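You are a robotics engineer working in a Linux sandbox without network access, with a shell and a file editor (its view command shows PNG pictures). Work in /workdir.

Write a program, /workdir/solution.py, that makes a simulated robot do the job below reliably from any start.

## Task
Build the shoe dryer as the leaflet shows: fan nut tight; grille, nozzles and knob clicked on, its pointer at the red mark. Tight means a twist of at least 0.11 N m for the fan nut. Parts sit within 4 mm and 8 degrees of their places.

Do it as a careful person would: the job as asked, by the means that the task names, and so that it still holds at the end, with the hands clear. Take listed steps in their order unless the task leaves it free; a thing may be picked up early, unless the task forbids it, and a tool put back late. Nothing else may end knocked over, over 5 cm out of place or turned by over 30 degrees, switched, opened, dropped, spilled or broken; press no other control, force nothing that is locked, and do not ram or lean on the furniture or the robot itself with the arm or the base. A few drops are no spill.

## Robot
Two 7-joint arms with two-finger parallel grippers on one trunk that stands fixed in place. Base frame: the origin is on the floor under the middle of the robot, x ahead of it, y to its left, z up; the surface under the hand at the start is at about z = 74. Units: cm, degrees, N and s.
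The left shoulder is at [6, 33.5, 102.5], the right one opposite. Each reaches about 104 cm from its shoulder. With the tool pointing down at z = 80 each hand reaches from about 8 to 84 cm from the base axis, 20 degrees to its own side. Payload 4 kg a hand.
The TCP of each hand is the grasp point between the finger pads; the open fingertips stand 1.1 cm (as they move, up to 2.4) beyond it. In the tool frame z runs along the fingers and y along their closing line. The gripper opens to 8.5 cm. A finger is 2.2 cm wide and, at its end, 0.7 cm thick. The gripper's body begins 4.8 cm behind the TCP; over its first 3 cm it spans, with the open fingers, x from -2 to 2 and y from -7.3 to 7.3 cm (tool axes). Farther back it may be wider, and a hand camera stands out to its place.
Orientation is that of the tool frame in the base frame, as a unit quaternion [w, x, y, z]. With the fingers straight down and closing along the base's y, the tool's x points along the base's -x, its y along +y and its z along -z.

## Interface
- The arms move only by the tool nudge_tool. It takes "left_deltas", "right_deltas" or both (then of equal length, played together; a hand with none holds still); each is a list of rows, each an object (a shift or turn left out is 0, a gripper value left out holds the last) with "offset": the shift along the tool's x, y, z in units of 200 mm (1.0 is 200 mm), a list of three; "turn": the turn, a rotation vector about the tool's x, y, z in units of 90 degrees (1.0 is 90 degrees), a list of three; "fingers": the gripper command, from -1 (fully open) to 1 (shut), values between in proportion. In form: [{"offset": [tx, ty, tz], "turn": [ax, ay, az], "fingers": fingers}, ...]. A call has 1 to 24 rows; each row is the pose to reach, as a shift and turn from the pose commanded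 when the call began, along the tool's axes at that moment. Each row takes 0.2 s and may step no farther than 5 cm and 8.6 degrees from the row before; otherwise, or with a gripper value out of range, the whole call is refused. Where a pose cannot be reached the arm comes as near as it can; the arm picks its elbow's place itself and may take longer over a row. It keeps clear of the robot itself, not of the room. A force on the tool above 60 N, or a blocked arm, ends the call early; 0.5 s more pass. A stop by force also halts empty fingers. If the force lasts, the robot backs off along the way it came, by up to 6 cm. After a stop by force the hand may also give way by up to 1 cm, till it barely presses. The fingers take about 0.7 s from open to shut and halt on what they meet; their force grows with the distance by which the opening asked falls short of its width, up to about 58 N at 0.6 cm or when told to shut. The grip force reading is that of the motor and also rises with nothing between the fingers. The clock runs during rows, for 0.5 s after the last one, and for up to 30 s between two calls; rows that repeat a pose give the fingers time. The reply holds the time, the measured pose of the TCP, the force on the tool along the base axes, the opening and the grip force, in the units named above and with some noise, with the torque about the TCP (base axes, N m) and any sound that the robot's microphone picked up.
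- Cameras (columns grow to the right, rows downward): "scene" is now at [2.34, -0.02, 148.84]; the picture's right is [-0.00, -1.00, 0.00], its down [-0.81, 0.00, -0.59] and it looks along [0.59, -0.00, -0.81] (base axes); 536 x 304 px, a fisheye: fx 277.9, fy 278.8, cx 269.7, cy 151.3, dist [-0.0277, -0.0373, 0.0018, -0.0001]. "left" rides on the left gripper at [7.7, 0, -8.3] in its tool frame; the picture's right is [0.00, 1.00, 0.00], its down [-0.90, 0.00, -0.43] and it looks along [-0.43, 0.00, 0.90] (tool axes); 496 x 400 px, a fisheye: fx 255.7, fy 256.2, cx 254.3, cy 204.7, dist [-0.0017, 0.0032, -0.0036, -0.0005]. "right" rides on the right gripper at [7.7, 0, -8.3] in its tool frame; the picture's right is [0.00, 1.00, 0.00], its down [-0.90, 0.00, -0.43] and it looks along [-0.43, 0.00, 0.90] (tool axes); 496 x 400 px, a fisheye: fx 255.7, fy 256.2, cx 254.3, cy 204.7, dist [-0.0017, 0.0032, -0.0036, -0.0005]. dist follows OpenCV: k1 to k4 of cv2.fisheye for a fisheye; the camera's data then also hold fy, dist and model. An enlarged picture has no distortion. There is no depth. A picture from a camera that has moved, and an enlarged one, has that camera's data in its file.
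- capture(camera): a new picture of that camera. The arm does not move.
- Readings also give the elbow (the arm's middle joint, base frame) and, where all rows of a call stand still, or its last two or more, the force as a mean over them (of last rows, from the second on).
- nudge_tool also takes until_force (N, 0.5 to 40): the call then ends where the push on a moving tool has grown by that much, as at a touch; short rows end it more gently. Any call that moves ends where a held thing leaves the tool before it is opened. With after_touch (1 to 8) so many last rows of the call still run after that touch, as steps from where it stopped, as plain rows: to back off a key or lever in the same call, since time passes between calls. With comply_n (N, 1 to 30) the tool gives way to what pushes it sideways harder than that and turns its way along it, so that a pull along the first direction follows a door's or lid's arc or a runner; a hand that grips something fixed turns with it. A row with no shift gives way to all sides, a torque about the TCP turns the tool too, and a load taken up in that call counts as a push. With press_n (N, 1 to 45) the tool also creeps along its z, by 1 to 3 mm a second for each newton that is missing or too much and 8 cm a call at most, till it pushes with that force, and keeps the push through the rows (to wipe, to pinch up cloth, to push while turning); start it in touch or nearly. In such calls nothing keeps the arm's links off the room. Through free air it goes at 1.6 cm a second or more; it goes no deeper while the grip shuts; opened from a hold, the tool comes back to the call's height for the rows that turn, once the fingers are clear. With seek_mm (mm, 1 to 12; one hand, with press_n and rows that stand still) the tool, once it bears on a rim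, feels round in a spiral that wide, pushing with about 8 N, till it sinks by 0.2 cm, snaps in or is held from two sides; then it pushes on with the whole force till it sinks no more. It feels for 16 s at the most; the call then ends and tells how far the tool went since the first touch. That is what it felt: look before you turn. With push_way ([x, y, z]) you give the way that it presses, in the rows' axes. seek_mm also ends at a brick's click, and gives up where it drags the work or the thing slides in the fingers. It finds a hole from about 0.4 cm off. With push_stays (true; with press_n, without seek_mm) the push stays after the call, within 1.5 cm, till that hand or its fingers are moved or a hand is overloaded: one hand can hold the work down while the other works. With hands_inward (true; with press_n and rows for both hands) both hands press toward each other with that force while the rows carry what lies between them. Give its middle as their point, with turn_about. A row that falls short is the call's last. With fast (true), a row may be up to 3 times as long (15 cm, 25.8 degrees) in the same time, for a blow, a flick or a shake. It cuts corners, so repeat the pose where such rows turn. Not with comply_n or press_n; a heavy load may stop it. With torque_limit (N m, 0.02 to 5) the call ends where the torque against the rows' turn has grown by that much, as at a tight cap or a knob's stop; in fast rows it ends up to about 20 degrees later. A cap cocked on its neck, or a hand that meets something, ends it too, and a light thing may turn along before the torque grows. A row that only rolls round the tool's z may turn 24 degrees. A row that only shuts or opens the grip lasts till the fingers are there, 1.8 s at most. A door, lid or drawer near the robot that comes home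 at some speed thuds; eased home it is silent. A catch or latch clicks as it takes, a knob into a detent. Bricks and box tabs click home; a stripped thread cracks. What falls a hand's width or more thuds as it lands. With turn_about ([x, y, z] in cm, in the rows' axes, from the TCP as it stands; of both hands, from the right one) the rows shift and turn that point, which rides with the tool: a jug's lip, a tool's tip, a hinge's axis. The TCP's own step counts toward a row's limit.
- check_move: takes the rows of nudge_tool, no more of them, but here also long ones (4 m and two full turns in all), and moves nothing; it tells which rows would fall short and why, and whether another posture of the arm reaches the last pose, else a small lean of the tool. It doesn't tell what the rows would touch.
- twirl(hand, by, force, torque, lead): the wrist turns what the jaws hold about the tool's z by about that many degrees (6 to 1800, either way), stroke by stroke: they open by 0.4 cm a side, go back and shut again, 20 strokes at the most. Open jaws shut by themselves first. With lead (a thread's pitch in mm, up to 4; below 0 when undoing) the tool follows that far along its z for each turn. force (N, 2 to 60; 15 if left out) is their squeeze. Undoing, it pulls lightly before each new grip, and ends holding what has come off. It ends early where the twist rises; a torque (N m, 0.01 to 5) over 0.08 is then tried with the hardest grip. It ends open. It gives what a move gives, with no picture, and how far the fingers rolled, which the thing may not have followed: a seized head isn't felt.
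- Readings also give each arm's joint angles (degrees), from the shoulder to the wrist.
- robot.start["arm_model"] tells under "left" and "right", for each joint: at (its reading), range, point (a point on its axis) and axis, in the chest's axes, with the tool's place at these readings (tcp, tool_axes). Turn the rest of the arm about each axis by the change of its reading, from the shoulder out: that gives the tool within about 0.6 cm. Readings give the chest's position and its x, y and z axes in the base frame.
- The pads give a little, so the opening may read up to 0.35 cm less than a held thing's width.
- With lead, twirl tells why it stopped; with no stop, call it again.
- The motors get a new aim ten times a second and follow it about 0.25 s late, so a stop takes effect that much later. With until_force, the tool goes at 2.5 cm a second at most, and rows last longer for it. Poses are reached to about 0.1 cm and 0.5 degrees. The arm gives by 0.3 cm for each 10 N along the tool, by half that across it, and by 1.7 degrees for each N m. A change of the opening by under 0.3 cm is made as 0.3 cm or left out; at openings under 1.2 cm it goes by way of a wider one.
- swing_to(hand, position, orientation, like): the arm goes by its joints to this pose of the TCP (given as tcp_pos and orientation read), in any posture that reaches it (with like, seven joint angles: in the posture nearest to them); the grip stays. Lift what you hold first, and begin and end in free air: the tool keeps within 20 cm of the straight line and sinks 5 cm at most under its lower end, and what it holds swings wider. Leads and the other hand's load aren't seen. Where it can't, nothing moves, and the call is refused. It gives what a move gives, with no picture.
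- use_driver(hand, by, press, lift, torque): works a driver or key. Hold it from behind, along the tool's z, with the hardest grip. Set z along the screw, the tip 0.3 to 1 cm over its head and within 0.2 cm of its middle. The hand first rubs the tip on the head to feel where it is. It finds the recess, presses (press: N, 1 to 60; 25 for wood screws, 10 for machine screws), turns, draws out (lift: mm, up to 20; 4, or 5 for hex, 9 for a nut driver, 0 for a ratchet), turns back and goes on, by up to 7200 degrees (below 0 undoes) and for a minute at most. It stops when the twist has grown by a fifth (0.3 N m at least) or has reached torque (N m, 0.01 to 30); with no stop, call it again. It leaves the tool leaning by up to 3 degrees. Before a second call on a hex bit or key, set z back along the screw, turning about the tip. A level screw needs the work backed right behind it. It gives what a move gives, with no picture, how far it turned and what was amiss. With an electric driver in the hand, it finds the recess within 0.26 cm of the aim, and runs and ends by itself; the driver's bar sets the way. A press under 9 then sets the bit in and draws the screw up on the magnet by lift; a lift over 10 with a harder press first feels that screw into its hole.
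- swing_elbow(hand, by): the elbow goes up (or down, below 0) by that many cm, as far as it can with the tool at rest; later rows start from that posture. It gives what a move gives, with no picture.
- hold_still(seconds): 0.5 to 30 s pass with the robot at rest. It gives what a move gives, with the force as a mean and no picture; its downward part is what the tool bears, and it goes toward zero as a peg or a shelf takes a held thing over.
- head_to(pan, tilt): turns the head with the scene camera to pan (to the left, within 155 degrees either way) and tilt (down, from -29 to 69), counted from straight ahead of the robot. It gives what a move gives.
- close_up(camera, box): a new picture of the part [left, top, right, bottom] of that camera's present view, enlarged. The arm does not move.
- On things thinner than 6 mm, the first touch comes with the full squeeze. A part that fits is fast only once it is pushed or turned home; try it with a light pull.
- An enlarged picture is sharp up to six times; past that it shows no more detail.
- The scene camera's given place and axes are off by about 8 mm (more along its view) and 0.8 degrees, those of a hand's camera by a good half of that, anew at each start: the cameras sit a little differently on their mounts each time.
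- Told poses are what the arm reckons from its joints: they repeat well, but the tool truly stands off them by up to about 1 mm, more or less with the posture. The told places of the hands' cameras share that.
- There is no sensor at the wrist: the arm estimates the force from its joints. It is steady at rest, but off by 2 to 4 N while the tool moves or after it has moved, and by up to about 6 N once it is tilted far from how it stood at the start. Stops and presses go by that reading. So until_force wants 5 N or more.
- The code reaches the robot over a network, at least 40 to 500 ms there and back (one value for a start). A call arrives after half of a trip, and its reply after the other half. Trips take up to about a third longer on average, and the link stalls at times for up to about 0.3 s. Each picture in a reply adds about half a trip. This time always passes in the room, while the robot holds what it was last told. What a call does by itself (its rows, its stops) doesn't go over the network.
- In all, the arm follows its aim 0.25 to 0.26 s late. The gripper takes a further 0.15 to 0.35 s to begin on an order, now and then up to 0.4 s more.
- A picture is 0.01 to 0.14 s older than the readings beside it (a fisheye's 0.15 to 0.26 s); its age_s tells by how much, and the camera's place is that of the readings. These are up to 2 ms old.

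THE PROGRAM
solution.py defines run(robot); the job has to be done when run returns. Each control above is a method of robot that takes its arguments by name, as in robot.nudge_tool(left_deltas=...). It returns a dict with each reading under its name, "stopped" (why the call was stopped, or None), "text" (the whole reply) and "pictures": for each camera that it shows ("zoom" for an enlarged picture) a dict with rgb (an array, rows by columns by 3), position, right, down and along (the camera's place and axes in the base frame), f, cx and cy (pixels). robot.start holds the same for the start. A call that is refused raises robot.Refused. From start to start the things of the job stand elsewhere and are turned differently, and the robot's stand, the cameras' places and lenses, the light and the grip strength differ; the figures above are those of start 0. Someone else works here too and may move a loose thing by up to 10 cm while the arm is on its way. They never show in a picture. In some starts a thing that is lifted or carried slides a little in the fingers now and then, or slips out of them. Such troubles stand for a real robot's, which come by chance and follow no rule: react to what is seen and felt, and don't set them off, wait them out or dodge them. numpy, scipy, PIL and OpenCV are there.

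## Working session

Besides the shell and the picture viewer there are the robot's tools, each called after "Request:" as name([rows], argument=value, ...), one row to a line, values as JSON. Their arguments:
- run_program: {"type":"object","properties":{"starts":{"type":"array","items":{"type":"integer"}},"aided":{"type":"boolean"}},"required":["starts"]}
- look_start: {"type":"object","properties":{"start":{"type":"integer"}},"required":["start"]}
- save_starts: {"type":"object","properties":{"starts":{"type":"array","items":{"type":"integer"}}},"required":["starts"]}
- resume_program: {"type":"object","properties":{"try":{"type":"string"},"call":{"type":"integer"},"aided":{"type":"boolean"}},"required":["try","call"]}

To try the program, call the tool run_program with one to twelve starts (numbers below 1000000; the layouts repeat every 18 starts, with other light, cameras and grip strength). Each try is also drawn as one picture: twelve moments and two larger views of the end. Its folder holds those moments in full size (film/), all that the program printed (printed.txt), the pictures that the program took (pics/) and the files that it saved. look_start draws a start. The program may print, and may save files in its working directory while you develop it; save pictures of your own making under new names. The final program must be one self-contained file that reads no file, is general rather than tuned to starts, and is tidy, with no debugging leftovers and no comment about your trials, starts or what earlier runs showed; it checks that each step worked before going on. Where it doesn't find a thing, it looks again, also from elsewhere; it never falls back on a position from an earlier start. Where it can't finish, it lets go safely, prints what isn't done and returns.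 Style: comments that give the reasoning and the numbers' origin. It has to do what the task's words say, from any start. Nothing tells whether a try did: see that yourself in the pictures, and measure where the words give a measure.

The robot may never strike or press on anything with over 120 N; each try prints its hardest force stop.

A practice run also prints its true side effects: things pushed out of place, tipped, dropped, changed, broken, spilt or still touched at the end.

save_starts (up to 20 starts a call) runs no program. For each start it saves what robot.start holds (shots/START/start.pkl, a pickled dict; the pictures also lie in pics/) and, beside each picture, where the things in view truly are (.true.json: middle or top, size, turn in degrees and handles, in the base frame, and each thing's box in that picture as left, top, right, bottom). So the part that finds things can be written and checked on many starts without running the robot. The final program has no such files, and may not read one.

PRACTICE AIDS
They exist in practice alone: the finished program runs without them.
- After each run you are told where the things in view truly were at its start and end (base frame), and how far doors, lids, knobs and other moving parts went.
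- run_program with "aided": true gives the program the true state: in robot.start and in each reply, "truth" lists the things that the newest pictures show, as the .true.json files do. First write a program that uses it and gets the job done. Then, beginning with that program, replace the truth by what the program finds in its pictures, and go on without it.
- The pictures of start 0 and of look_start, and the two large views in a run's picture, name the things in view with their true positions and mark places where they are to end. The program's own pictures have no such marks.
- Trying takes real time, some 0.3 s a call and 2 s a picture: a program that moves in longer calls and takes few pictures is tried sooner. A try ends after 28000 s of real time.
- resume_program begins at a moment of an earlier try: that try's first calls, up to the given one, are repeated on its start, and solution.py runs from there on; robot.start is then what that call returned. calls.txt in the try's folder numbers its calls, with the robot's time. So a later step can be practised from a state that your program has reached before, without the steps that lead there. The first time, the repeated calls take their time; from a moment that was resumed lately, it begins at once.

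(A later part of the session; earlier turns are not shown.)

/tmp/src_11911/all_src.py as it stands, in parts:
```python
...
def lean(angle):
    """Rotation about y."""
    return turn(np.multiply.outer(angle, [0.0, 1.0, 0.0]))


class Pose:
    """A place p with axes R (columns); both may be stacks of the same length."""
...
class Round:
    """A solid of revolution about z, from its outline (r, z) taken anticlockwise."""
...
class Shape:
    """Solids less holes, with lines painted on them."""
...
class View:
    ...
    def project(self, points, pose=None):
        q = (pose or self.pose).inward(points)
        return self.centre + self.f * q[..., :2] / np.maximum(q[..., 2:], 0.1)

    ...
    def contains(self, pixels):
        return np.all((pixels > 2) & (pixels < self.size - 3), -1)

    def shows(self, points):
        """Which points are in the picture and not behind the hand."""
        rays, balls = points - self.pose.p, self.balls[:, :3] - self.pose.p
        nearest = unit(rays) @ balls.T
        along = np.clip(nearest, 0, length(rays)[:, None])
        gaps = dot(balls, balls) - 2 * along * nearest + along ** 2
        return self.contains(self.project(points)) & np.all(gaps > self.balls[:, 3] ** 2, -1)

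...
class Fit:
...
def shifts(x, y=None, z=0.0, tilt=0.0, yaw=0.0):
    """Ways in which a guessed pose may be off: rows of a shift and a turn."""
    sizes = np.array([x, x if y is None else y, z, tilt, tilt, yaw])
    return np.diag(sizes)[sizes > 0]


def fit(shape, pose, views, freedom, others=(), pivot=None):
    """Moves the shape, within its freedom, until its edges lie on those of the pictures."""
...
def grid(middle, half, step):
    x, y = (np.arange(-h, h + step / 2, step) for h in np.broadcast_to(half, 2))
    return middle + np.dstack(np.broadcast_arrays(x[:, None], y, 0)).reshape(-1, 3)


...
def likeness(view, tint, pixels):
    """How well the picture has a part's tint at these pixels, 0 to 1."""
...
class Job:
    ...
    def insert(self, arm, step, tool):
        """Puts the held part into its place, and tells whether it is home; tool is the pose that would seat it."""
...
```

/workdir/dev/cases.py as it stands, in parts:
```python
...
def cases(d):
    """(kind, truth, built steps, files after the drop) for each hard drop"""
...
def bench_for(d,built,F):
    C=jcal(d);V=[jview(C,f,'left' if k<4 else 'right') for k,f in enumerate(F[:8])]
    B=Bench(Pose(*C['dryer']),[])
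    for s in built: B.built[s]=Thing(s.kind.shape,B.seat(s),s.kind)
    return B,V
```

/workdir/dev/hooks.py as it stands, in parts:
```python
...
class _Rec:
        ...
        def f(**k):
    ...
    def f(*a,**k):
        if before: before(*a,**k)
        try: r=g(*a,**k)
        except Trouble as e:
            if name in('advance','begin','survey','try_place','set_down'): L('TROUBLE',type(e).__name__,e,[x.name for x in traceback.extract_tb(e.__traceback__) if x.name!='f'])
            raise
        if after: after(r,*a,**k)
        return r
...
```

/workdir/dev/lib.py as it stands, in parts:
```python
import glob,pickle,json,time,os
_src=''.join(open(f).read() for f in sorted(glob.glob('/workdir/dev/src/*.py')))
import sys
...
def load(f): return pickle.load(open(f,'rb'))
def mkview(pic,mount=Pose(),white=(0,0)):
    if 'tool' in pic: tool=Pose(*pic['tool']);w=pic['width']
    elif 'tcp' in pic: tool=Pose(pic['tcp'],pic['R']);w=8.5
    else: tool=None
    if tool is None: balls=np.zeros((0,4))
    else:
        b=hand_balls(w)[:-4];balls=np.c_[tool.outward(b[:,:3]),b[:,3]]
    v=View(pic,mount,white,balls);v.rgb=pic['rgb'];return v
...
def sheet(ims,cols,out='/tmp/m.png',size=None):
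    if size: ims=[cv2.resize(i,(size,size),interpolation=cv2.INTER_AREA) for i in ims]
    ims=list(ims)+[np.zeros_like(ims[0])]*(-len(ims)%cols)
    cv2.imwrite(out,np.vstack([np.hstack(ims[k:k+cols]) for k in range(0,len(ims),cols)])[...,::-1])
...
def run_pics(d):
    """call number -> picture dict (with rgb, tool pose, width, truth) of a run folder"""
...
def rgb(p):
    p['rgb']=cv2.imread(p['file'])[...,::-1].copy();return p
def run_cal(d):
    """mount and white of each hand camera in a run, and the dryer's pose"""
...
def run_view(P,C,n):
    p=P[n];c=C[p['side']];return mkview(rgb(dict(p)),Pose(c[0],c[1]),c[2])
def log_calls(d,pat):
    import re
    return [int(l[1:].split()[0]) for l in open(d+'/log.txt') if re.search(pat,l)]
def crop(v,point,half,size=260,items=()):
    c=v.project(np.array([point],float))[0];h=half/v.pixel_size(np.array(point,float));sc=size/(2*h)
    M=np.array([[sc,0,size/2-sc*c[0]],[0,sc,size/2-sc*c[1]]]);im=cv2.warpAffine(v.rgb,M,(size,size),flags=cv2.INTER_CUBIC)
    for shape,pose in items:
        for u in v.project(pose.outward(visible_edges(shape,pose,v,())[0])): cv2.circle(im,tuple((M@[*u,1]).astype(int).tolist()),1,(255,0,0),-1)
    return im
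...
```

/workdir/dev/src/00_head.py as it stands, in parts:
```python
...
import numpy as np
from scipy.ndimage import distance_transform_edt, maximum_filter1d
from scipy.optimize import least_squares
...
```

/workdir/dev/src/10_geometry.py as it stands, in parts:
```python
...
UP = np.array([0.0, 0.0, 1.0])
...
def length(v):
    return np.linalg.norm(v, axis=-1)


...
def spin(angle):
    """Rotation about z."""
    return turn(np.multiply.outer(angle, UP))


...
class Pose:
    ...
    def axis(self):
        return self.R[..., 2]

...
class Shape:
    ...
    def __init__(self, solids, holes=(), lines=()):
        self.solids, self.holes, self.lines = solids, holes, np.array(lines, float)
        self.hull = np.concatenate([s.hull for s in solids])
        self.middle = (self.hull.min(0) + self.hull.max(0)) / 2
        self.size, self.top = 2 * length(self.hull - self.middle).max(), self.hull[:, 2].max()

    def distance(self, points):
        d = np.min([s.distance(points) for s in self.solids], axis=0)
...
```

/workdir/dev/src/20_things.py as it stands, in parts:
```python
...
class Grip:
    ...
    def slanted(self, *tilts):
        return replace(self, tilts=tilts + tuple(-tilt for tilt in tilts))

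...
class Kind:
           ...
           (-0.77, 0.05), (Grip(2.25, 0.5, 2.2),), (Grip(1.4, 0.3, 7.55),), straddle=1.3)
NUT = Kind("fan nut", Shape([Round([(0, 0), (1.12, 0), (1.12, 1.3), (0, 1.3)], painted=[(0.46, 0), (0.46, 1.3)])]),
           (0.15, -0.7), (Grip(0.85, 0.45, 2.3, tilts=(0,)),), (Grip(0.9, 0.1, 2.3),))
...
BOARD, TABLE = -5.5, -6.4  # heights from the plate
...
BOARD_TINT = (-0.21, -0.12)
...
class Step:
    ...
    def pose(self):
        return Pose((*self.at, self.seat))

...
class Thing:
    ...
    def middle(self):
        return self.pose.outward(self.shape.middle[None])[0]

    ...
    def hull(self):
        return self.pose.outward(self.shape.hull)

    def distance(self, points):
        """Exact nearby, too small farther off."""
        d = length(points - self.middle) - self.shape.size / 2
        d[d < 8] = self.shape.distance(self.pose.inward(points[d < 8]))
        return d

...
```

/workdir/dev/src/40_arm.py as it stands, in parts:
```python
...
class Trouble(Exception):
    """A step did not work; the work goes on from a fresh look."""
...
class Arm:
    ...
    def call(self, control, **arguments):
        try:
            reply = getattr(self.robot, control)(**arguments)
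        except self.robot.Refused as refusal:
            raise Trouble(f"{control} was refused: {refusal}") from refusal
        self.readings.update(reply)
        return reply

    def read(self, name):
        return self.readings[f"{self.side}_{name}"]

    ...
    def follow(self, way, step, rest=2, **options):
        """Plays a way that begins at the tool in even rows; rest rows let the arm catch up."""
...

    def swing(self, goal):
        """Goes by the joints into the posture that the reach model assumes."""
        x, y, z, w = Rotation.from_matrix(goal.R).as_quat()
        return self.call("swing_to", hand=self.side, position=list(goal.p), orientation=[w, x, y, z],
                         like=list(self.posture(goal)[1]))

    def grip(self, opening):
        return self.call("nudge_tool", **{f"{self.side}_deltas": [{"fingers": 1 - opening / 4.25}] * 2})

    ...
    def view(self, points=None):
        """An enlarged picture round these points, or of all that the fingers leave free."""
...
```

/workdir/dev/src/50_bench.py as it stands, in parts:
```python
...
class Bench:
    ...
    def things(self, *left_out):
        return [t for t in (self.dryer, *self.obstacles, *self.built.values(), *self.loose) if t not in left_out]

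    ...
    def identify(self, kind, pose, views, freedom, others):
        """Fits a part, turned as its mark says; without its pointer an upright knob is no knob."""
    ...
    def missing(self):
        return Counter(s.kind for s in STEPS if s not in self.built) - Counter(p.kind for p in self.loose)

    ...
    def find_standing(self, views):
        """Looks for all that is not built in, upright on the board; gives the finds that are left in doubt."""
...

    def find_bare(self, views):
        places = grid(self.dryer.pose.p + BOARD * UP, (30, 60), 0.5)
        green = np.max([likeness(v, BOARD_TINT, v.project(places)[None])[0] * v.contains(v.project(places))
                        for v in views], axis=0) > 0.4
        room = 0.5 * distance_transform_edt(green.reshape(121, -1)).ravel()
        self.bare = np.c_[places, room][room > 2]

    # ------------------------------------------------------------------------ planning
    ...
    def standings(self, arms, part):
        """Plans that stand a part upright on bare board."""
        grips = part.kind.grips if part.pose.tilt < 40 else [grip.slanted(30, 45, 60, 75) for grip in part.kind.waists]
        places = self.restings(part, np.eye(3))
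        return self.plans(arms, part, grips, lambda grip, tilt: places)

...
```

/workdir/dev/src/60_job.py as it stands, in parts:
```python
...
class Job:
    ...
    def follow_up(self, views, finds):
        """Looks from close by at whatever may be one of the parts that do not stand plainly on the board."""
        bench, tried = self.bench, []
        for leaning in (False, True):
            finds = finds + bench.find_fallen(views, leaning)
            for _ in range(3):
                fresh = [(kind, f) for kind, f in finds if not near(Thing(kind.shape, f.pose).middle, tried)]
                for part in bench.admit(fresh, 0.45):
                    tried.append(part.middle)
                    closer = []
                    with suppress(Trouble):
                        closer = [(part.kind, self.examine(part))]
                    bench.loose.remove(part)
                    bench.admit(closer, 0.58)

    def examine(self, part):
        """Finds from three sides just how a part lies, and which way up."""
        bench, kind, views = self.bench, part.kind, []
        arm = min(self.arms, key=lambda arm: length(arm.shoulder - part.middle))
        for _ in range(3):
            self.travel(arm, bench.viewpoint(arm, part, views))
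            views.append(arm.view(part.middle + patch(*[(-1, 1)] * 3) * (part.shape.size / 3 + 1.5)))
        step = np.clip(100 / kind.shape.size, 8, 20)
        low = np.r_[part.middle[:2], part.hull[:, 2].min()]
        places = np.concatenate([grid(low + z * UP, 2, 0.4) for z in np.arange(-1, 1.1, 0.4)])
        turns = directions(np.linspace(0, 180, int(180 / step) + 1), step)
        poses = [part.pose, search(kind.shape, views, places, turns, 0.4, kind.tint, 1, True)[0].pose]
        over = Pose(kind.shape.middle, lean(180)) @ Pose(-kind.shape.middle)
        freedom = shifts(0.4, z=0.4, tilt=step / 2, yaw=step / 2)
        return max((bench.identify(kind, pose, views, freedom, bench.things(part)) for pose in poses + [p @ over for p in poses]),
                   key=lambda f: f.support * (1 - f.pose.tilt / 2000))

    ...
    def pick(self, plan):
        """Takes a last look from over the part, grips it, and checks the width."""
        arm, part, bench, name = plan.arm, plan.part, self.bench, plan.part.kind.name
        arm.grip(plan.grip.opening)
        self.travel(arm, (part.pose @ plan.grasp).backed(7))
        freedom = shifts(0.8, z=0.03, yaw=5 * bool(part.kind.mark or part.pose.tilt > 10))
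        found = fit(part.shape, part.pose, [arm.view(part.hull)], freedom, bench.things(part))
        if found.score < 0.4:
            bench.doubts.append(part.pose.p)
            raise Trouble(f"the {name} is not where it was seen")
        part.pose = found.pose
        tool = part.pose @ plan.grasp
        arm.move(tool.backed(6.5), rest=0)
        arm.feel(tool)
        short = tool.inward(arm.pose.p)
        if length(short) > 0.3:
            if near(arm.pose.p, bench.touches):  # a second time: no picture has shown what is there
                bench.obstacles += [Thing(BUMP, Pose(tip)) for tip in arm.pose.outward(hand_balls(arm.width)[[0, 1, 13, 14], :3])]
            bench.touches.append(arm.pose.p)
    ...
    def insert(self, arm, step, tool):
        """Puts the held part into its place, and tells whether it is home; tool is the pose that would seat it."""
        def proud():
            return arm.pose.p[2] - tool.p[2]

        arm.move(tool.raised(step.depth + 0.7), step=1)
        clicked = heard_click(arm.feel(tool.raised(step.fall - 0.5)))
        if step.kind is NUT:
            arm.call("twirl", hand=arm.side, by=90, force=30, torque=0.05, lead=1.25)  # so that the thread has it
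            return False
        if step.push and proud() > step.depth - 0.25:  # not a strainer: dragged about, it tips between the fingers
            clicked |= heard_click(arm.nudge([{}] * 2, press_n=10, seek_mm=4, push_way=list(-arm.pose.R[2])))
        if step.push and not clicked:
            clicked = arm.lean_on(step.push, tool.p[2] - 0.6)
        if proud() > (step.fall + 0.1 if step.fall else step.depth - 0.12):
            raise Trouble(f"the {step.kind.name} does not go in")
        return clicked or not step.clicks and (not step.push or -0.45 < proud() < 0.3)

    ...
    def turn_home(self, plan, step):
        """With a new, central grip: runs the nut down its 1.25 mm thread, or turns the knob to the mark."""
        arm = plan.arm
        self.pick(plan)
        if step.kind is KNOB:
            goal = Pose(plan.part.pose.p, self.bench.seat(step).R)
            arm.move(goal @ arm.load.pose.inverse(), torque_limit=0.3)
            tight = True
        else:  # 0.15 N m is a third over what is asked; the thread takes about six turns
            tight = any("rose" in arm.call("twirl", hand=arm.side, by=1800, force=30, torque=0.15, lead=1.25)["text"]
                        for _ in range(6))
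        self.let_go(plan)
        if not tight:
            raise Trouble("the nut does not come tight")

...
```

View /tmp/m.png

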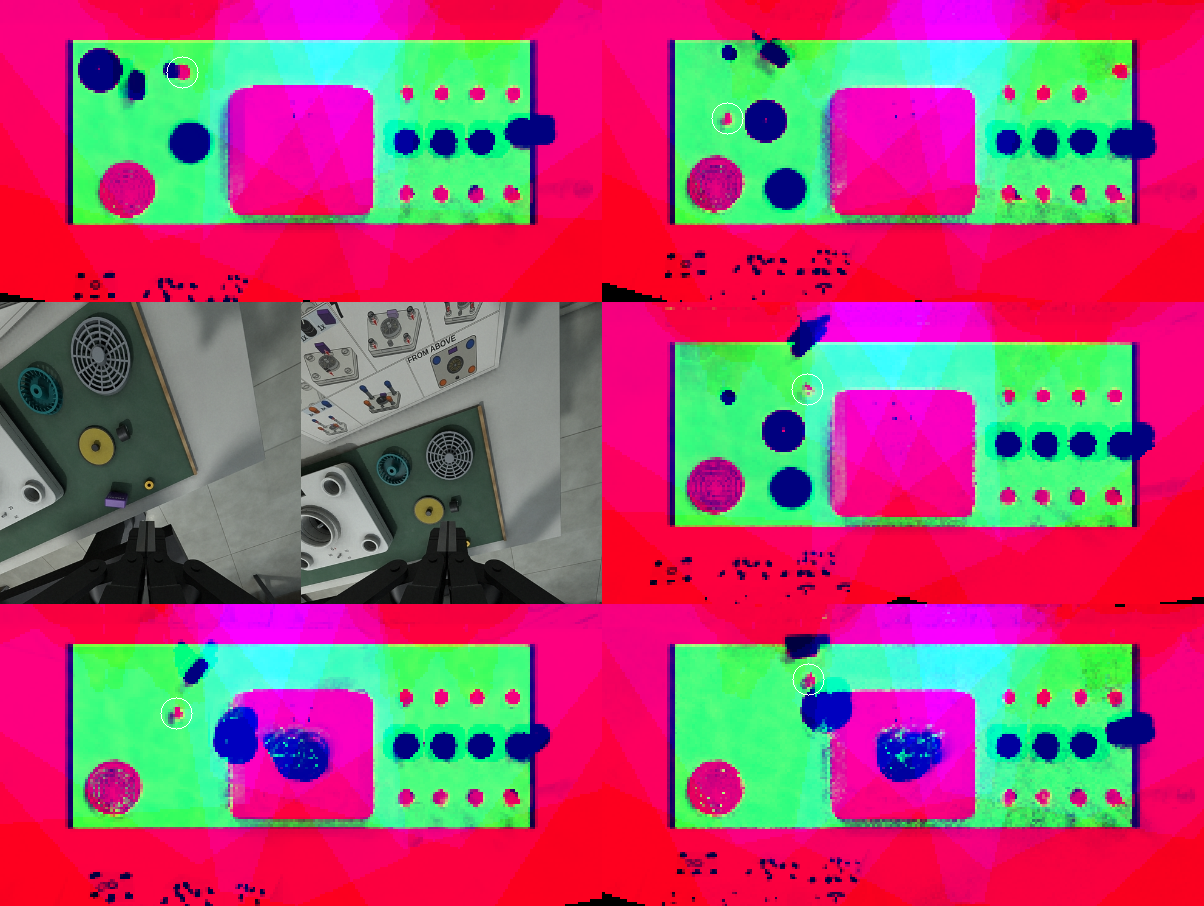

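```bash
cd /workdir && grep -n "DROP fan nut" runs/018_*/log.txt | cut -c1-160; for s in 018_start4; do grep -n -i "nut" runs/$s/log.txt | cut -c1-200 | head -30; done; cat dev/lg.sh; ls runs/018_start4 runs/017_start0
```

```text
runs/018_start0/log.txt:84:[165 340s] DROP fan nut ([50.5, -18.3, 79.0], 90, [77.5, 80.5]) HARD
runs/018_start3/log.txt:57:[120 267s] DROP fan nut ([58.0, -8.3, 75.5], 0, [74.9, 76.2]) easy
runs/018_start3/log.txt:63:[131 290s] DROP fan nut ([58.3, -3.8, 81.0], 0, [80.4, 81.7]) HARD
runs/018_start4/log.txt:58:[114 256s] DROP fan nut ([49.8, -21.5, 75.5], 0, [74.9, 76.2]) easy
runs/018_start4/log.txt:64:[124 276s] DROP fan nut ([55.0, -10.2, 81.0], 180, [80.4, 81.7]) HARD
runs/018_start7/log.txt:70:[131 344s] DROP fan nut ([47.8, -30.8, 75.5], 0, [74.9, 76.2]) easy
runs/018_start7/log.txt:76:[141 363s] DROP fan nut ([49.1, -31.2, 75.5], 0, [74.9, 76.2]) easy
runs/018_start7/log.txt:82:[151 382s] DROP fan nut ([51.8, -20.8, 81.0], 0, [80.4, 81.7]) HARD
runs/018_start8/log.txt:77:[150 395s] DROP fan nut ([51.9, -22.7, 75.5], 0, [74.9, 76.2]) easy
runs/018_start8/log.txt:103:[194 491s] DROP fan nut ([38.3, -16.1, 75.5], 0, [74.9, 76.2]) easy
runs/018_start8/log.txt:109:[204 510s] DROP fan nut ([37.4, -14.5, 75.5], 180, [74.9, 76.2]) HARD
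52:[104 236s] == step 1 fan nut
54:[107 241s]   fit pick fan nut score 0.89 shown 1.00 n 246 moved [-0.03, 0.0, -0.0] [0.0, 0.0, 0.0] err[-0.02, 0.11, 0.15] truetilt 0
58:[114 256s] DROP fan nut ([49.8, -21.5, 75.5], 0, [74.9, 76.2]) easy
59:[114 256s] == step 1 fan nut
61:[117 260s]   fit pick fan nut score 0.90 shown 1.00 n 246 moved [-0.03, 0.14, 0.0] [0.0, 0.0, 0.0] err[-0.03, 0.14, 0.15] truetilt 0
64:[124 276s] DROP fan nut ([55.0, -10.2, 81.0], 180, [80.4, 81.7]) HARD
67:[146 313s]   fit identify fan nut score 0.39 shown 1.00 n 251 moved [-0.02, 0.0, -0.01] [0.0, 0.0, 0.0] err[3.99, 8.29, -0.61] truetilt 180
68:[146 313s]   fit identify fan nut score 0.39 shown 1.00 n 251 moved [0.01, 0.01, -0.64] [0.0, 0.0, 0.0] err[4.01, 8.31, -0.54] truetilt 180
72:[151 320s]   fit identify fan nut score 0.39 shown 1.00 n 245 moved [-0.04, -0.02, 0.01] [0.0, 0.0, 0.0] err[3.96, 8.27, -0.59] truetilt 180
73:[151 320s]   fit identify fan nut score 0.38 shown 1.00 n 246 moved [-0.01, 0.01, -0.57] [0.0, 0.0, 0.0] err[3.99, 8.3, -0.47] truetilt 180
75:[151 320s]  examine fan nut [55.0, -10.1, 81.2] tilt 3
76:[157 334s]   fit identify fan nut score 0.81 shown 1.00 n 476 moved [-0.18, -0.03, -0.07] [-0.3, 3.6, 0.1] err[-0.1, 0.1, 0.12] truetilt 180
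77:[157 334s]   fit identify fan nut score 0.81 shown 1.00 n 509 moved [-0.12, -0.03, 0.18] [0.7, 1.0, 0.2] err[-0.1, 0.1, 0.1] truetilt 180
78:[157 334s]   fit identify fan nut score 0.81 shown 1.00 n 508 moved [-0.1, -0.02, -0.07] [-0.3, 3.5, 0.3] err[-0.1, 0.1, 0.11] truetilt 180
79:[157 334s]   fit identify fan nut score 0.81 shown 1.00 n 476 moved [-0.15, -0.02, 0.18] [0.7, 1.1, 0.0] err[-0.1, 0.1, 0.11] truetilt 180
81:[157 334s] survey: missing [] dryer [59.0, -1.91, 80.5] 0.04 odd [('fan nut', [54.9, -10.1, 81.1], 1, 'err[-0.1, 0.1, 0.12] truetilt 180')]
82:[157 334s] == step 1 fan nut
84:[160 340s]   fit pick fan nut score 0.85 shown 1.00 n 250 moved [0.02, 0.01, 0.0] [0.0, 0.0, 0.0] err[-0.08, 0.11, 0.12] truetilt 180
86:[166 351s]   fit see_load fan nut score 0.80 shown 1.00 n 99 moved [-0.03, 0.01, -0.09] [-0.7, 1.2, 0.0] err[-0.09, 0.07, -0.03] truetilt 179
91:[172 366s]   fit identify fan nut score 0.86 shown 1.00 n 250 moved [0.03, 0.05, -0.07] [0.0, 0.0, 0.0] err[-0.1, 0.07, 0.13] truetilt 180
92:[172 366s]   fit identify fan nut score 0.86 shown 1.00 n 251 moved [0.04, 0.03, -0.74] [0.0, 0.0, 0.0] err[-0.1, 0.06, 0.17] truetilt 180
95:[175 371s]   fit pick fan nut score 0.86 shown 1.00 n 250 moved [-0.02, -0.04, 0.0] [0.0, 0.0, 0.0] err[-0.12, 0.02, 0.17] truetilt 180
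103:[186 756s] TROUBLE Trouble the nut does not come tight ['advance', '_install2', 'install', 'secure', 'turn_home']
109:[207 794s] RESULT 1 fan nut FAILED
#!/bin/bash
# lg.sh run from to : compact log between call numbers
awk -v a=$2 -v b=$3 '{n=substr($1,2)+0} n>=a&&n<=b' /workdir/runs/$1/log.txt | sed 's/stopped in row [0-9]* ([a-z]* hand): //; s/the force on the tool changed by as much as was asked.*/touch/; s/nudge_tool //; s/ \[-\?0.0, -\?0.0, -\?0.0\]//; s/the commanded pose.*//' | cut -c1-${4:-190}
runs/017_start0:
cal.pkl
calls.txt
film
film.png
log.txt
pics
printed.txt
rec.pkl
solution.py

runs/018_start4:
cal.pkl
calls.txt
film
film.png
log.txt
pics
printed.txt
rec.pkl
solution.py
```

```bash
cd /workdir && cat > /tmp/a12.py <<'EOF'
import sys;sys.path.insert(0,'/workdir/dev')
from cases import *
# gather all views of the nut taken at picks / examines
out=[]
for d in sorted(glob.glob('/workdir/runs/01[78]_start*')):
    if not os.path.exists(d+'/rec.pkl'): print('no rec',d);continue
    ns=log_calls(d,'fit pick fan nut')
    if not ns: continue
    P=run_pics(d)
    try: C=run_cal(d)
    except Exception as e: print(d,e);continue
    for n in ns:
        v=run_view(P,C,n);t=[t for t in P[n]['truth'] if t['name']=='fan nut']
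        if not t: continue
        out.append((d.split('/')[-1],n,{k:x for k,x in P[n].items() if k!='truth'},C[P[n]['side']],t[0]))
    print(d,ns,flush=True)
pickle.dump(out,open('/tmp/nuts.pkl','wb'))
EOF
timeout 550 python3 /tmp/a12.py
```

```text
/workdir/runs/017_start0 [66, 81]
/workdir/runs/017_start1 [68, 83]
/workdir/runs/017_start11 [74, 89]
/workdir/runs/017_start12 [65, 80]
/workdir/runs/017_start13 [74, 90]
/workdir/runs/017_start15 [67, 82]
/workdir/runs/017_start17 [64, 79]
/workdir/runs/017_start3 [66, 110]
/workdir/runs/017_start5 [66, 81]
/workdir/runs/017_start7 [73, 88]
/workdir/runs/017_start8 [135]
/workdir/runs/017_start9 [66, 82]
no rec /workdir/runs/018_start0
no rec /workdir/runs/018_start1
no rec /workdir/runs/018_start10
no rec /workdir/runs/018_start14
/workdir/runs/018_start3 [113, 124, 169, 184]
/workdir/runs/018_start4 [107, 117, 160, 175]
no rec /workdir/runs/018_start6
/workdir/runs/018_start7 [124, 134, 144, 195, 210]
/workdir/runs/018_start8 [143, 153, 173, 187, 197, 233, 268, 283, 321, 408, 494]
```

```bash
cd /workdir && cat > /tmp/a13.py <<'EOF'
import sys;sys.path.insert(0,'/workdir/dev')
from cases import *
ims=[]
for name,n,p,c,t in load('/tmp/nuts.pkl'):
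    v=mkview(rgb(dict(p)),Pose(c[0],c[1]),c[2]);m=np.array(t['centre'])
    im=crop(v,m+[0,0,.6],1.4,160);cv2.putText(im,f"{name[2:3]}_{name[9:]} {t['tilt']}",(2,12),0,.4,(255,0,0));ims.append(im)
sheet(ims,8)
EOF
timeout 550 python3 /tmp/a13.py
```

```text
(no output)
```

View /tmp/m.png

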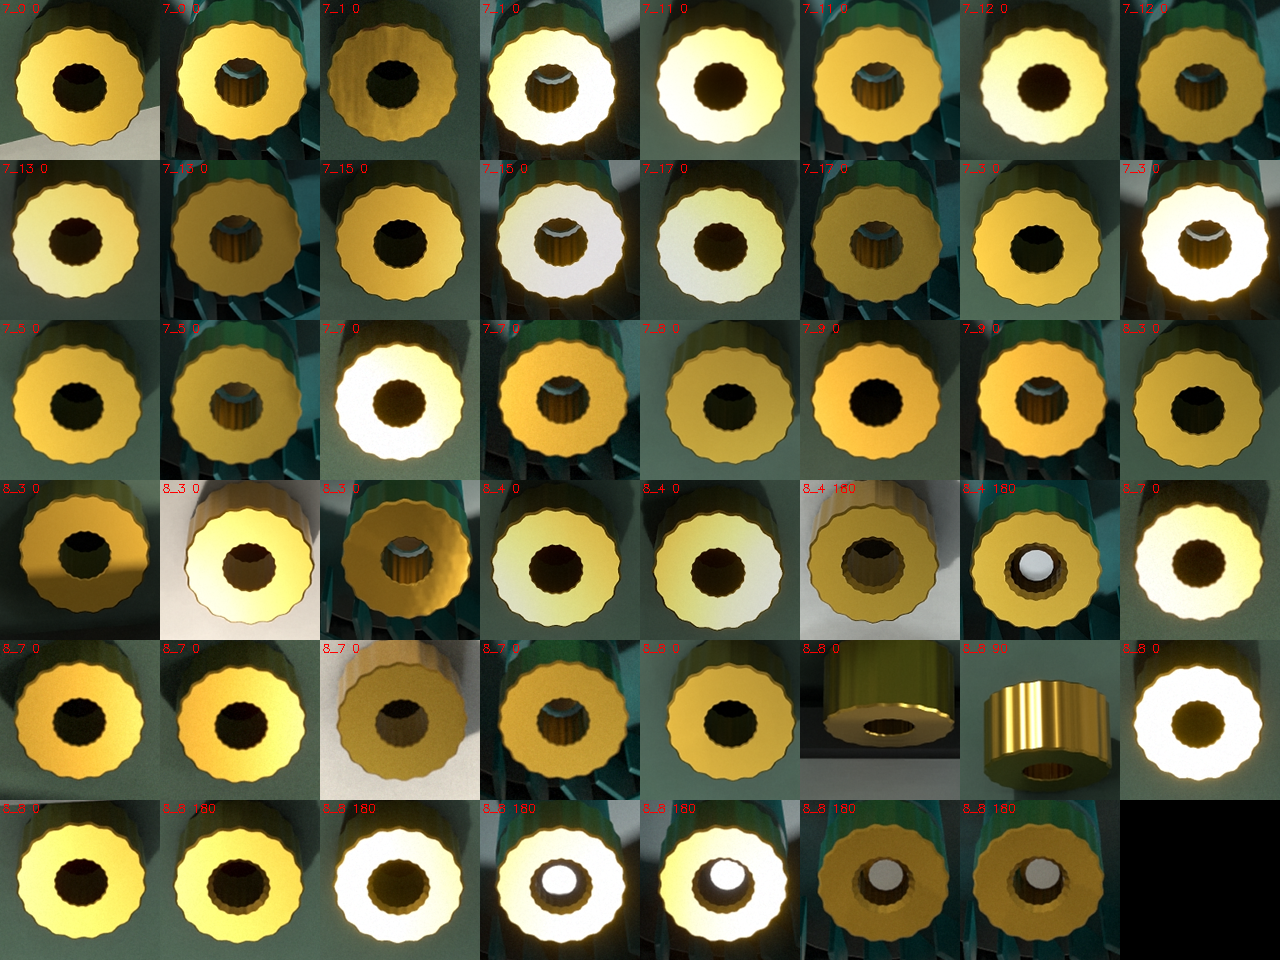

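```bash
cd /workdir && cat > /tmp/a14.py <<'EOF'
import sys;sys.path.insert(0,'/workdir/dev')
from cases import *
N=load('/tmp/nuts.pkl')
V=[mkview(rgb(dict(p)),Pose(c[0],c[1]),c[2]) for name,n,p,c,t in N]
for ru,rt in((.56,.46),(.58,.46),(.57,.47)):
    sh=Shape([Round([(0, 0), (1.12, 0), (1.12, 1.3), (0, 1.3)], painted=[(ru, 0), (rt, 1.3)])])
    over=Pose(sh.middle,lean(180))@Pose(-sh.middle);res={0:[],180:[]}
    for v,(name,n,p,c,t) in zip(V,N):
        if t['tilt'] not in res: continue
        P=Pose(np.array(t['centre'])-sh.middle+[0,0,.1])
        a,b=(fit(sh,q,[v],shifts(.8,z=.03)) for q in(P,P@over))
        res[t['tilt']].append((round(float(a.score-b.score),2),round(float(a.support-b.support))))
    print(ru,rt,'up',sorted(res[0])[:8],'...',max(res[0]),'\n  flipped',res[180])
EOF
timeout 550 python3 /tmp/a14.py
```

```text
0.56 0.46 up [(0.11, 26), (0.19, 42), (0.19, 44), (0.19, 45), (0.2, 44), (0.2, 44), (0.2, 45), (0.21, 46)] ... (0.23, 55) 
  flipped [(-0.04, -18), (-0.02, -12), (-0.03, -15), (-0.07, -25), (-0.05, -18), (-0.02, -12), (0.01, -2), (0.02, 0)]
0.58 0.46 up [(0.13, 31), (0.19, 46), (0.2, 44), (0.2, 46), (0.21, 44), (0.21, 45), (0.21, 45), (0.21, 46)] ... (0.23, 55) 
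  flipped [(0.03, 0), (0.02, -2), (0.05, 4), (0.01, -4), (0.04, 2), (0.06, 8), (0.07, 11), (0.05, 8)]
0.57 0.47 up [(0.12, 29), (0.16, 38), (0.17, 38), (0.18, 39), (0.18, 39), (0.18, 40), (0.18, 40), (0.18, 40)] ... (0.23, 54) 
  flipped [(-0.02, -12), (-0.02, -13), (-0.01, -9), (-0.04, -16), (-0.04, -15), (-0.01, -8), (0.01, -2), (0.03, 2)]
```

```bash
cd /workdir && cat > /tmp/a14.py <<'EOF'
import sys;sys.path.insert(0,'/workdir/dev')
from cases import *
N=load('/tmp/nuts.pkl')
V=[mkview(rgb(dict(p)),Pose(c[0],c[1]),c[2]) for name,n,p,c,t in N]
for ru,rt in((.55,.46),(.54,.46),(.53,.46),(.54,.45),(.54,.44)):
    sh=Shape([Round([(0, 0), (1.12, 0), (1.12, 1.3), (0, 1.3)], painted=[(ru, 0), (rt, 1.3)])])
    over=Pose(sh.middle,lean(180))@Pose(-sh.middle);res={0:[],180:[]}
    for v,(name,n,p,c,t) in zip(V,N):
        if t['tilt'] not in res: continue
        P=Pose(np.array(t['centre'])-sh.middle+[0,0,.1])
        a,b=(fit(sh,q,[v],shifts(.8,z=.03)) for q in(P,P@over))
        res[t['tilt']].append((round(float(a.score-b.score),2),round(float(a.support-b.support))))
    print(ru,rt,'up',sorted(res[0])[:8],'...',max(res[0]),'\n  flipped',res[180])
EOF
timeout 550 python3 /tmp/a14.py
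```

```text
0.55 0.46 up [(0.11, 27), (0.19, 42), (0.19, 43), (0.19, 43), (0.19, 46), (0.2, 45), (0.2, 45), (0.2, 45)] ... (0.22, 53) 
  flipped [(-0.05, -20), (-0.03, -14), (-0.05, -20), (-0.1, -32), (-0.07, -26), (-0.05, -19), (-0.0, -6), (-0.0, -6)]
0.54 0.46 up [(0.1, 23), (0.18, 41), (0.18, 41), (0.18, 44), (0.19, 42), (0.19, 44), (0.2, 44), (0.2, 45)] ... (0.22, 52) 
  flipped [(-0.05, -18), (-0.02, -12), (-0.06, -21), (-0.12, -36), (-0.09, -28), (-0.06, -21), (-0.01, -6), (0.0, -4)]
0.53 0.46 up [(0.08, 19), (0.17, 38), (0.17, 39), (0.18, 41), (0.18, 41), (0.18, 41), (0.18, 42), (0.19, 41)] ... (0.22, 53) 
  flipped [(-0.03, -12), (-0.01, -9), (-0.04, -16), (-0.12, -36), (-0.08, -26), (-0.05, -19), (0.01, -2), (0.01, -2)]
0.54 0.45 up [(0.11, 25), (0.18, 42), (0.18, 42), (0.19, 43), (0.19, 43), (0.19, 44), (0.19, 44), (0.19, 45)] ... (0.22, 53) 
  flipped [(-0.04, -16), (-0.01, -11), (-0.05, -19), (-0.1, -31), (-0.06, -23), (-0.05, -19), (0.01, -2), (0.02, -1)]
0.54 0.44 up [(0.1, 23), (0.16, 35), (0.16, 35), (0.16, 36), (0.16, 37), (0.17, 38), (0.18, 40), (0.18, 40)] ... (0.22, 48) 
  flipped [(-0.04, -17), (-0.02, -12), (-0.03, -16), (-0.09, -29), (-0.06, -21), (-0.05, -19), (0.02, 0), (0.03, 2)]
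```

```bash
cd /workdir && cat > /tmp/a15.py <<'EOF'
import sys;sys.path.insert(0,'/workdir/dev')
from lib import *
for d in sorted(glob.glob('/workdir/runs/01[78]_start*')):
    if not os.path.exists(d+'/rec.pkl'): continue
    st,rec=load(d+'/rec.pkl');R=dict(st);out=[]
    for name,k,r in rec:
        if isinstance(r,str): continue
        if name=='twirl':
            s=k['hand'];out.append((k['by'],round(R[s+'_joint angles'][6]),round(r[s+'_joint angles'][6]),r[s+'_grip_width']))
        R.update(r)
    print(d[-11:],s,out[:9])
EOF
timeout 550 python3 /tmp/a15.py; dev/lg.sh 018_start4 160 215 | tail -28
```

```text
/017_start0 right [(90, -8, -88, 3.43), (1800, -10, -159, 3.43), (1800, -159, -160, 3.41), (1800, -160, -25, 3.41)]
/017_start1 left [(90, -18, 71, 3.39), (1800, -7, 164, 3.39), (1800, 164, 165, 3.39), (1800, 165, 21, 3.39)]
017_start11 right [(90, -9, -46, 3.35), (1800, -3, -165, 3.44), (1800, -165, -164, 3.44), (1800, -164, -23, 3.44)]
017_start12 right [(90, -2, -79, 3.44), (1800, -4, -168, 3.44), (1800, -168, -168, 3.44), (1800, -168, -27, 3.44)]
017_start13 right [(90, -2, -78, 3.44), (1800, 0, -170, 3.44), (1800, -170, -170, 3.4), (1800, -170, -14, 3.4)]
017_start15 left [(90, -13, 72, 3.44), (1800, -5, 164, 3.44), (1800, 164, 165, 3.44), (1800, 165, 15, 3.4)]
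017_start17 right [(90, 5, -75, 3.44), (1800, 4, -162, 3.44), (1800, -162, -162, 3.44), (1800, -162, -18, 3.44)]
/017_start3 left [(90, 2, -80, 3.44), (1800, -16, 167, 3.44), (1800, 167, 159, 3.44), (1800, 159, 18, 3.44)]
/017_start5 right [(90, 4, -76, 3.31), (1800, 2, -169, 3.41), (1800, -169, -170, 3.41), (1800, -170, -20, 3.43)]
/017_start7 right [(90, -14, -86, 3.45), (1800, -10, -168, 3.45), (1800, -168, -168, 3.45), (1800, -168, -36, 3.45)]
/017_start8 right [(90, -5, -80, 3.43)]
/017_start9 right [(90, -4, -82, 3.43), (1800, -7, -167, 3.43), (1800, -167, -169, 3.43), (1800, -169, -36, 3.43)]
018_start11 right []
018_start16 right []
/018_start2 right []
/018_start3 left [(90, -17, 73, 3.47), (1800, -7, 168, 3.47), (1800, 168, 160, 3.44), (1800, 160, 22, 3.44)]
/018_start4 right [(90, -2, -79, 3.48), (1800, -1, -161, 3.43), (1800, -161, -162, 3.43), (1800, -162, -162, 3.43), (1800, -162, -163, 3.4), (1800, -163, -163, 3.4), (1800, -163, -163, 3.4)]
/018_start7 right [(90, 3, -73, 3.45), (1800, 3, -172, 3.45), (1800, -172, -172, 3.45), (1800, -172, -18, 3.45)]
/018_start8 left [(90, -20, 43, 3.43), (1800, -10, 164, 3.43), (1800, 164, 164, 3.43), (1800, 164, 165, 3.43), (1800, 165, 156, 3.43), (1800, 156, 157, 3.43), (1800, 157, 158, 3.43), (1800, 2, 164, 3.43), (1800, 164, 164, 3.43)]
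[160 340s]   fit pick fan nut score 0.85 shown 1.00 n 250 moved [0.02, 0.01, 0.0] err[-0.08, 0.11, 0.12] truetilt 180
[163 347s]   gripped 2.27
[166 351s]   fit see_load fan nut score 0.80 shown 1.00 n 99 moved [-0.03, 0.01, -0.09] [-0.7, 1.2, 0.0] err[-0.09, 0.07, -0.03] truetilt 179
[166 351s]   fit aim dryer score 0.66 shown 0.48 n 451 moved [-0.04, 0.03, 0.0] [0.0, 0.0, 0.1] [58.97, -1.87, 80.5]
[168 356s]     {'until_force': 9} z 82.48 F [-0.5, 0.7, 1.6] touch
[169 363s]     twirl {'hand': 'right', 'by': 90, 'force': 30, 'torque': 0.05, 'lead': 1.25} z 82.44 F [-1.7, -0.4, -0.3] fingers rolled: 90.0
[169 363s]   inserted gap -0.21 xy [-0.01, 0.05] home False
[172 366s]   fit identify fan nut score 0.86 shown 1.00 n 250 moved [0.03, 0.05, -0.07] err[-0.1, 0.07, 0.13] truetilt 180
[172 366s]   fit identify fan nut score 0.86 shown 1.00 n 251 moved [0.04, 0.03, -0.74] err[-0.1, 0.06, 0.17] truetilt 180
[172 366s]   inspect proud -0.04
[172 366s]  plan right tilt 0 merit -1.8 from [59.0, -1.8, 79.7] ptilt 0 to [59.0, -1.9, 79.8]
[175 371s]   fit pick fan nut score 0.86 shown 1.00 n 250 moved [-0.02, -0.04, 0.0] err[-0.12, 0.02, 0.17] truetilt 180
[178 378s]   gripped 2.27
[179 441s]     twirl {'hand': 'right', 'by': 1800, 'force': 30, 'torque': 0.15, 'lead': 1.25} z 82.52 F [-0.1, 0.3, -0.2] fingers rolled: 900.0
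[180 501s]     twirl {'hand': 'right', 'by': 1800, 'force': 30, 'torque': 0.15, 'lead': 1.25} z 82.56 F [0.2, 1.8, -0.2] fingers rolled: 720.0
[181 561s]     twirl {'hand': 'right', 'by': 1800, 'force': 30, 'torque': 0.15, 'lead': 1.25} z 82.63 F [0.0, 0.0, -0.8] fingers rolled: 720.0
[182 621s]     twirl {'hand': 'right', 'by': 1800, 'force': 30, 'torque': 0.15, 'lead': 1.25} z 82.7 F [1.2, 0.6, -0.8] fingers rolled: 720.0
[183 693s]     twirl {'hand': 'right', 'by': 1800, 'force': 30, 'torque': 0.15, 'lead': 1.25} z 82.73 F [0.0, 1.7, -0.4] fingers rolled: 900.0
[184 753s]     twirl {'hand': 'right', 'by': 1800, 'force': 30, 'torque': 0.15, 'lead': 1.25} z 82.72 F [-0.6, 0.5, -1.5] fingers rolled: 720.0
[186 756s] TROUBLE Trouble the nut does not come tight ['advance', '_install2', 'install', 'secure', 'turn_home']
[190 764s] TROUBLE Trouble the right arm was held up ['survey', 'overview', 'travel', 'park', 'go']
[194 771s] TROUBLE Trouble the right arm was held up ['survey', 'overview', 'travel', 'park', 'go']
[198 777s] TROUBLE Trouble the right arm was held up ['survey', 'overview', 'travel', 'park', 'go']
[202 784s] TROUBLE Trouble the right arm was held up ['survey', 'overview', 'travel', 'park', 'go']
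[206 790s] TROUBLE Trouble the right arm was held up ['survey', 'overview', 'travel', 'park', 'go']
[207 794s] RESULT 1 fan nut FAILED
[210 797s] TROUBLE Trouble the right arm was held up ['survey', 'overview', 'travel', 'park', 'go']
[214 803s] TROUBLE Trouble the right arm was held up ['survey', 'overview', 'travel', 'park', 'go']
```

```bash
cd /workdir && python3 - <<'EOF'
import re
def sub(f,a,b):
    s=open('dev/src/'+f).read();assert s.count(a)==1,(f,a,s.count(a));open('dev/src/'+f,'w').write(s.replace(a,b))
sub('00_head.py','distance_transform_edt, maximum_filter1d','distance_transform_edt, maximum_filter1d, uniform_filter')
sub('10_geometry.py','''        self.size, self.top = 2 * length(self.hull - self.middle).max(), self.hull[:, 2].max()
''','''        self.size, self.top = 2 * length(self.hull - self.middle).max(), self.hull[:, 2].max()
        self.turned_over = Pose(self.middle, lean(180)) @ Pose(-self.middle)
''')
sub('20_things.py','''NUT = Kind("fan nut", Shape([Round([(0, 0), (1.12, 0), (1.12, 1.3), (0, 1.3)], painted=[(0.46, 0), (0.46, 1.3)])]),''',
'''# The nut takes the thread only from its countersunk face.
NUT = Kind("fan nut", Shape([Round([(0, 0), (1.12, 0), (1.12, 1.3), (0, 1.3)], painted=[(0.55, 0), (0.46, 1.3)])]),''')
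sub('60_job.py','''        over = Pose(kind.shape.middle, lean(180)) @ Pose(-kind.shape.middle)
        freedom = shifts(0.4, z=0.4, tilt=step / 2, yaw=step / 2)
        return max((bench.identify(kind, pose, views, freedom, bench.things(part)) for pose in poses + [p @ over for p in poses]),
''','''        poses += [pose @ kind.shape.turned_over for pose in poses]
        freedom = shifts(0.4, z=0.4, tilt=step / 2, yaw=step / 2)
        return max((bench.identify(kind, pose, views, freedom, bench.things(part)) for pose in poses),
''')
sub('60_job.py','''        found = fit(part.shape, part.pose, [arm.view(part.hull)], freedom, bench.things(part))
        if found.score < 0.4:
            bench.doubts.append(part.pose.p)
            raise Trouble(f"the {name} is not where it was seen")
''','''        views = [arm.view(part.hull)]
        found = fit(part.shape, part.pose, views, freedom, bench.things(part))
        wrong_way_up = (part.kind is NUT and abs(found.pose.axis[2]) > 0.9
                        and fit(part.shape, found.pose @ part.shape.turned_over, views, freedom).support > found.support)
        if found.score < 0.4 or wrong_way_up:
            bench.doubts.append(part.pose.p)
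            raise Trouble(f"the {name} is not as it was seen")
''')
sub('60_job.py','''            arm.call("twirl", hand=arm.side, by=90, force=30, torque=0.05, lead=1.25)  # so that the thread has it
''','''            arm.screw(90, 0.05)  # so that the thread has it
''')
sub('60_job.py','''        """With a new, central grip: runs the nut down its 1.25 mm thread, or turns the knob to the mark."""''','''        """With a new, central grip: runs the nut down its thread, or turns the knob to the mark."""''')
sub('60_job.py','''            tight = any("rose" in arm.call("twirl", hand=arm.side, by=1800, force=30, torque=0.15, lead=1.25)["text"]
                        for _ in range(6))
''','''            tight = arm.screw(1800, 0.15, calls=5)
''')
sub('40_arm.py','''    def swing(self, goal):''','''    def screw(self, by, torque, calls=1):
        """Runs the held nut down its 1.25 mm thread, and tells whether the twist rose to the torque."""
        tight = any("rose" in self.call("twirl", hand=self.side, by=by, force=30, torque=torque, lead=1.25)["text"]
                    for _ in range(calls))
        roll = self.read("joint angles")[6]
        if abs(roll) > 120:  # the strokes can leave the wrist at the end of its range; the fingers are open
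            self.follow(self.pose @ Pose(R=spin(np.linspace(0, -self.sign * roll, 5))), 1)
        return tight

    def swing(self, goal):''')
sub('50_bench.py','''    def find_bare(self, views):
        places = grid(self.dryer.pose.p + BOARD * UP, (30, 60), 0.5)
        green = np.max([likeness(v, BOARD_TINT, v.project(places)[None])[0] * v.contains(v.project(places))
                        for v in views], axis=0) > 0.4
        room = 0.5 * distance_transform_edt(green.reshape(121, -1)).ravel()
        self.bare = np.c_[places, room][room > 2]
''','''    def open_board(self, views, height):
        """A map of places at this height over the board, and through which of them a picture sees its green."""
        places = grid(self.dryer.pose.p + (BOARD + height) * UP, (30, 60), 0.5).reshape(121, -1, 3)
        green = [likeness(v, BOARD_TINT, v.project(places)) * v.contains(v.project(places)) for v in views]
        return places, np.max(green, axis=0) > 0.4

    def find_spots(self, views):
        """From afar a small part shows few clear edges, but it leaves a spot on the board that nothing else explains."""
        places, known = self.open_board(views, 1.1)
        known |= np.min([thing.distance(places) for thing in self.things()], axis=0) < 1.2
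        spots = uniform_filter(1.0 - known, 4) * (uniform_filter(1.0 * known, 17) > 0.6)  # 2 cm wide, with board round it
        finds = []
        while spots.max() > 0.5:
            spot = places[np.unravel_index(np.argmax(spots), spots.shape)]
            spots[length(places - spot) < 4] = 0
            for kind in self.missing():
                tints = [likeness(v, kind.tint, v.project(spot[None, None])) for v in views if v.shows(spot[None])[0]]
                if kind.shape.size < 5 and tints and np.median(tints) > 0.6:
                    finds.append((kind, Fit(Pose(spot - 1.1 * UP), 0.5, count=500)))
        return finds

    def find_bare(self, views):
        places, green = self.open_board(views, 0)
        room = 0.5 * distance_transform_edt(green)
        self.bare = np.dstack([places, room])[room > 2]
''')
sub('50_bench.py','''        grips = part.kind.grips if part.pose.tilt < 40 else [grip.slanted(30, 45, 60, 75) for grip in part.kind.waists]
''','''        grips = [*part.kind.grips, *(grip.slanted(30, 45, 60, 75) for grip in part.kind.waists if part.pose.tilt > 40)]
''')
sub('60_job.py','''        bench, tried = self.bench, []
        for leaning in (False, True):
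''','''        bench, tried = self.bench, []
        finds = finds + bench.find_spots(views) if bench.missing() else []
        for leaning in (False, True):
''')
EOF
cat > /tmp/a16.py <<'EOF'
import sys;sys.path.insert(0,'/workdir/dev')
from cases import *
for s in map(int,sys.argv[1:]):
    d=f'/workdir/runs/018_start{s}'
    for kind,t,built,F in cases(d):
        if kind.shape.size>5 or len(F)<8 or not t: continue
        B,V=bench_for(d,built,F);B.find_standing(V);B.loose=[p for p in B.loose if p.middle[0]<72]
        print(s,kind.name,t,[k.name for k in B.missing()],'\n    ',[(k.name,f.pose.p.round(1).tolist()) for k,f in B.find_spots(V)],flush=True)
EOF
export OMP_NUM_THREADS=1 OPENBLAS_NUM_THREADS=1; (timeout 550 python3 /tmp/a16.py 11 16 2 4 > /tmp/o1.txt 2>&1 &  timeout 550 python3 /tmp/a16.py 3 7 8 0 > /tmp/o2.txt 2>&1; wait); cat /tmp/o1.txt /tmp/o2.txt
```

```text
11 knob ([43.4, -30.5, 75.9], 180, [74.9, 76.9]) ['knob', 'orange nozzle'] 
     [('knob', [43.4, -30.0, 74.9])]
11 strainer ([59.7, -4.9, 77.4], 172, [76.4, 78.3]) ['knob', 'orange nozzle'] 
     []
16 knob ([47.7, -46.9, 76.4], 84, [74.3, 78.4]) ['knob'] 
     [('knob', [47.4, -47.0, 74.9])]
16 strainer ([54.0, -2.4, 81.1], 180, [80.4, 81.9]) ['knob', 'strainer'] 
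     [('knob', [47.4, -47.0, 74.9]), ('strainer', [47.4, -47.0, 74.9])]
16 strainer ([58.0, 10.9, 76.5], 90, [74.4, 78.6]) ['knob', 'strainer'] 
     [('knob', [47.9, -47.0, 74.9]), ('strainer', [47.9, -47.0, 74.9]), ('knob', [58.4, 11.0, 74.9]), ('strainer', [58.4, 11.0, 74.9])]
2 knob ([36.5, -16.0, 76.4], 90, [74.3, 78.5]) ['knob'] 
     [('knob', [26.4, -19.5, 74.9])]
2 strainer ([51.4, 3.3, 77.9], 149, [76.1, 79.6]) ['strainer'] 
     []
2 strainer ([39.9, 38.9, 76.4], 43, [74.5, 78.3]) ['knob', 'strainer'] 
     [('knob', [40.9, 39.5, 74.9]), ('strainer', [40.9, 39.5, 74.9]), ('knob', [36.4, -16.0, 74.9]), ('strainer', [36.4, -16.0, 74.9])]
4 fan nut ([55.0, -10.2, 81.0], 180, [80.4, 81.7]) ['fan nut'] 
     []
3 fan nut ([58.3, -3.8, 81.0], 0, [80.4, 81.7]) ['fan nut'] 
     []
3 knob ([50.7, -16.7, 76.4], 84, [74.3, 78.4]) ['filter', 'knob'] 
     [('knob', [50.4, -16.5, 75.0])]
7 fan nut ([51.8, -20.8, 81.0], 0, [80.4, 81.7]) ['fan nut', 'orange nozzle'] 
     []
7 knob ([39.1, -30.7, 76.4], 90, [74.6, 78.1]) ['filter', 'knob', 'orange nozzle'] 
     [('knob', [39.5, -30.5, 74.9])]
8 fan nut ([37.4, -14.5, 75.5], 180, [74.9, 76.2]) ['orange nozzle'] 
     []
0 fan nut ([50.5, -18.3, 79.0], 90, [77.5, 80.5]) ['fan nut'] 
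     []
```

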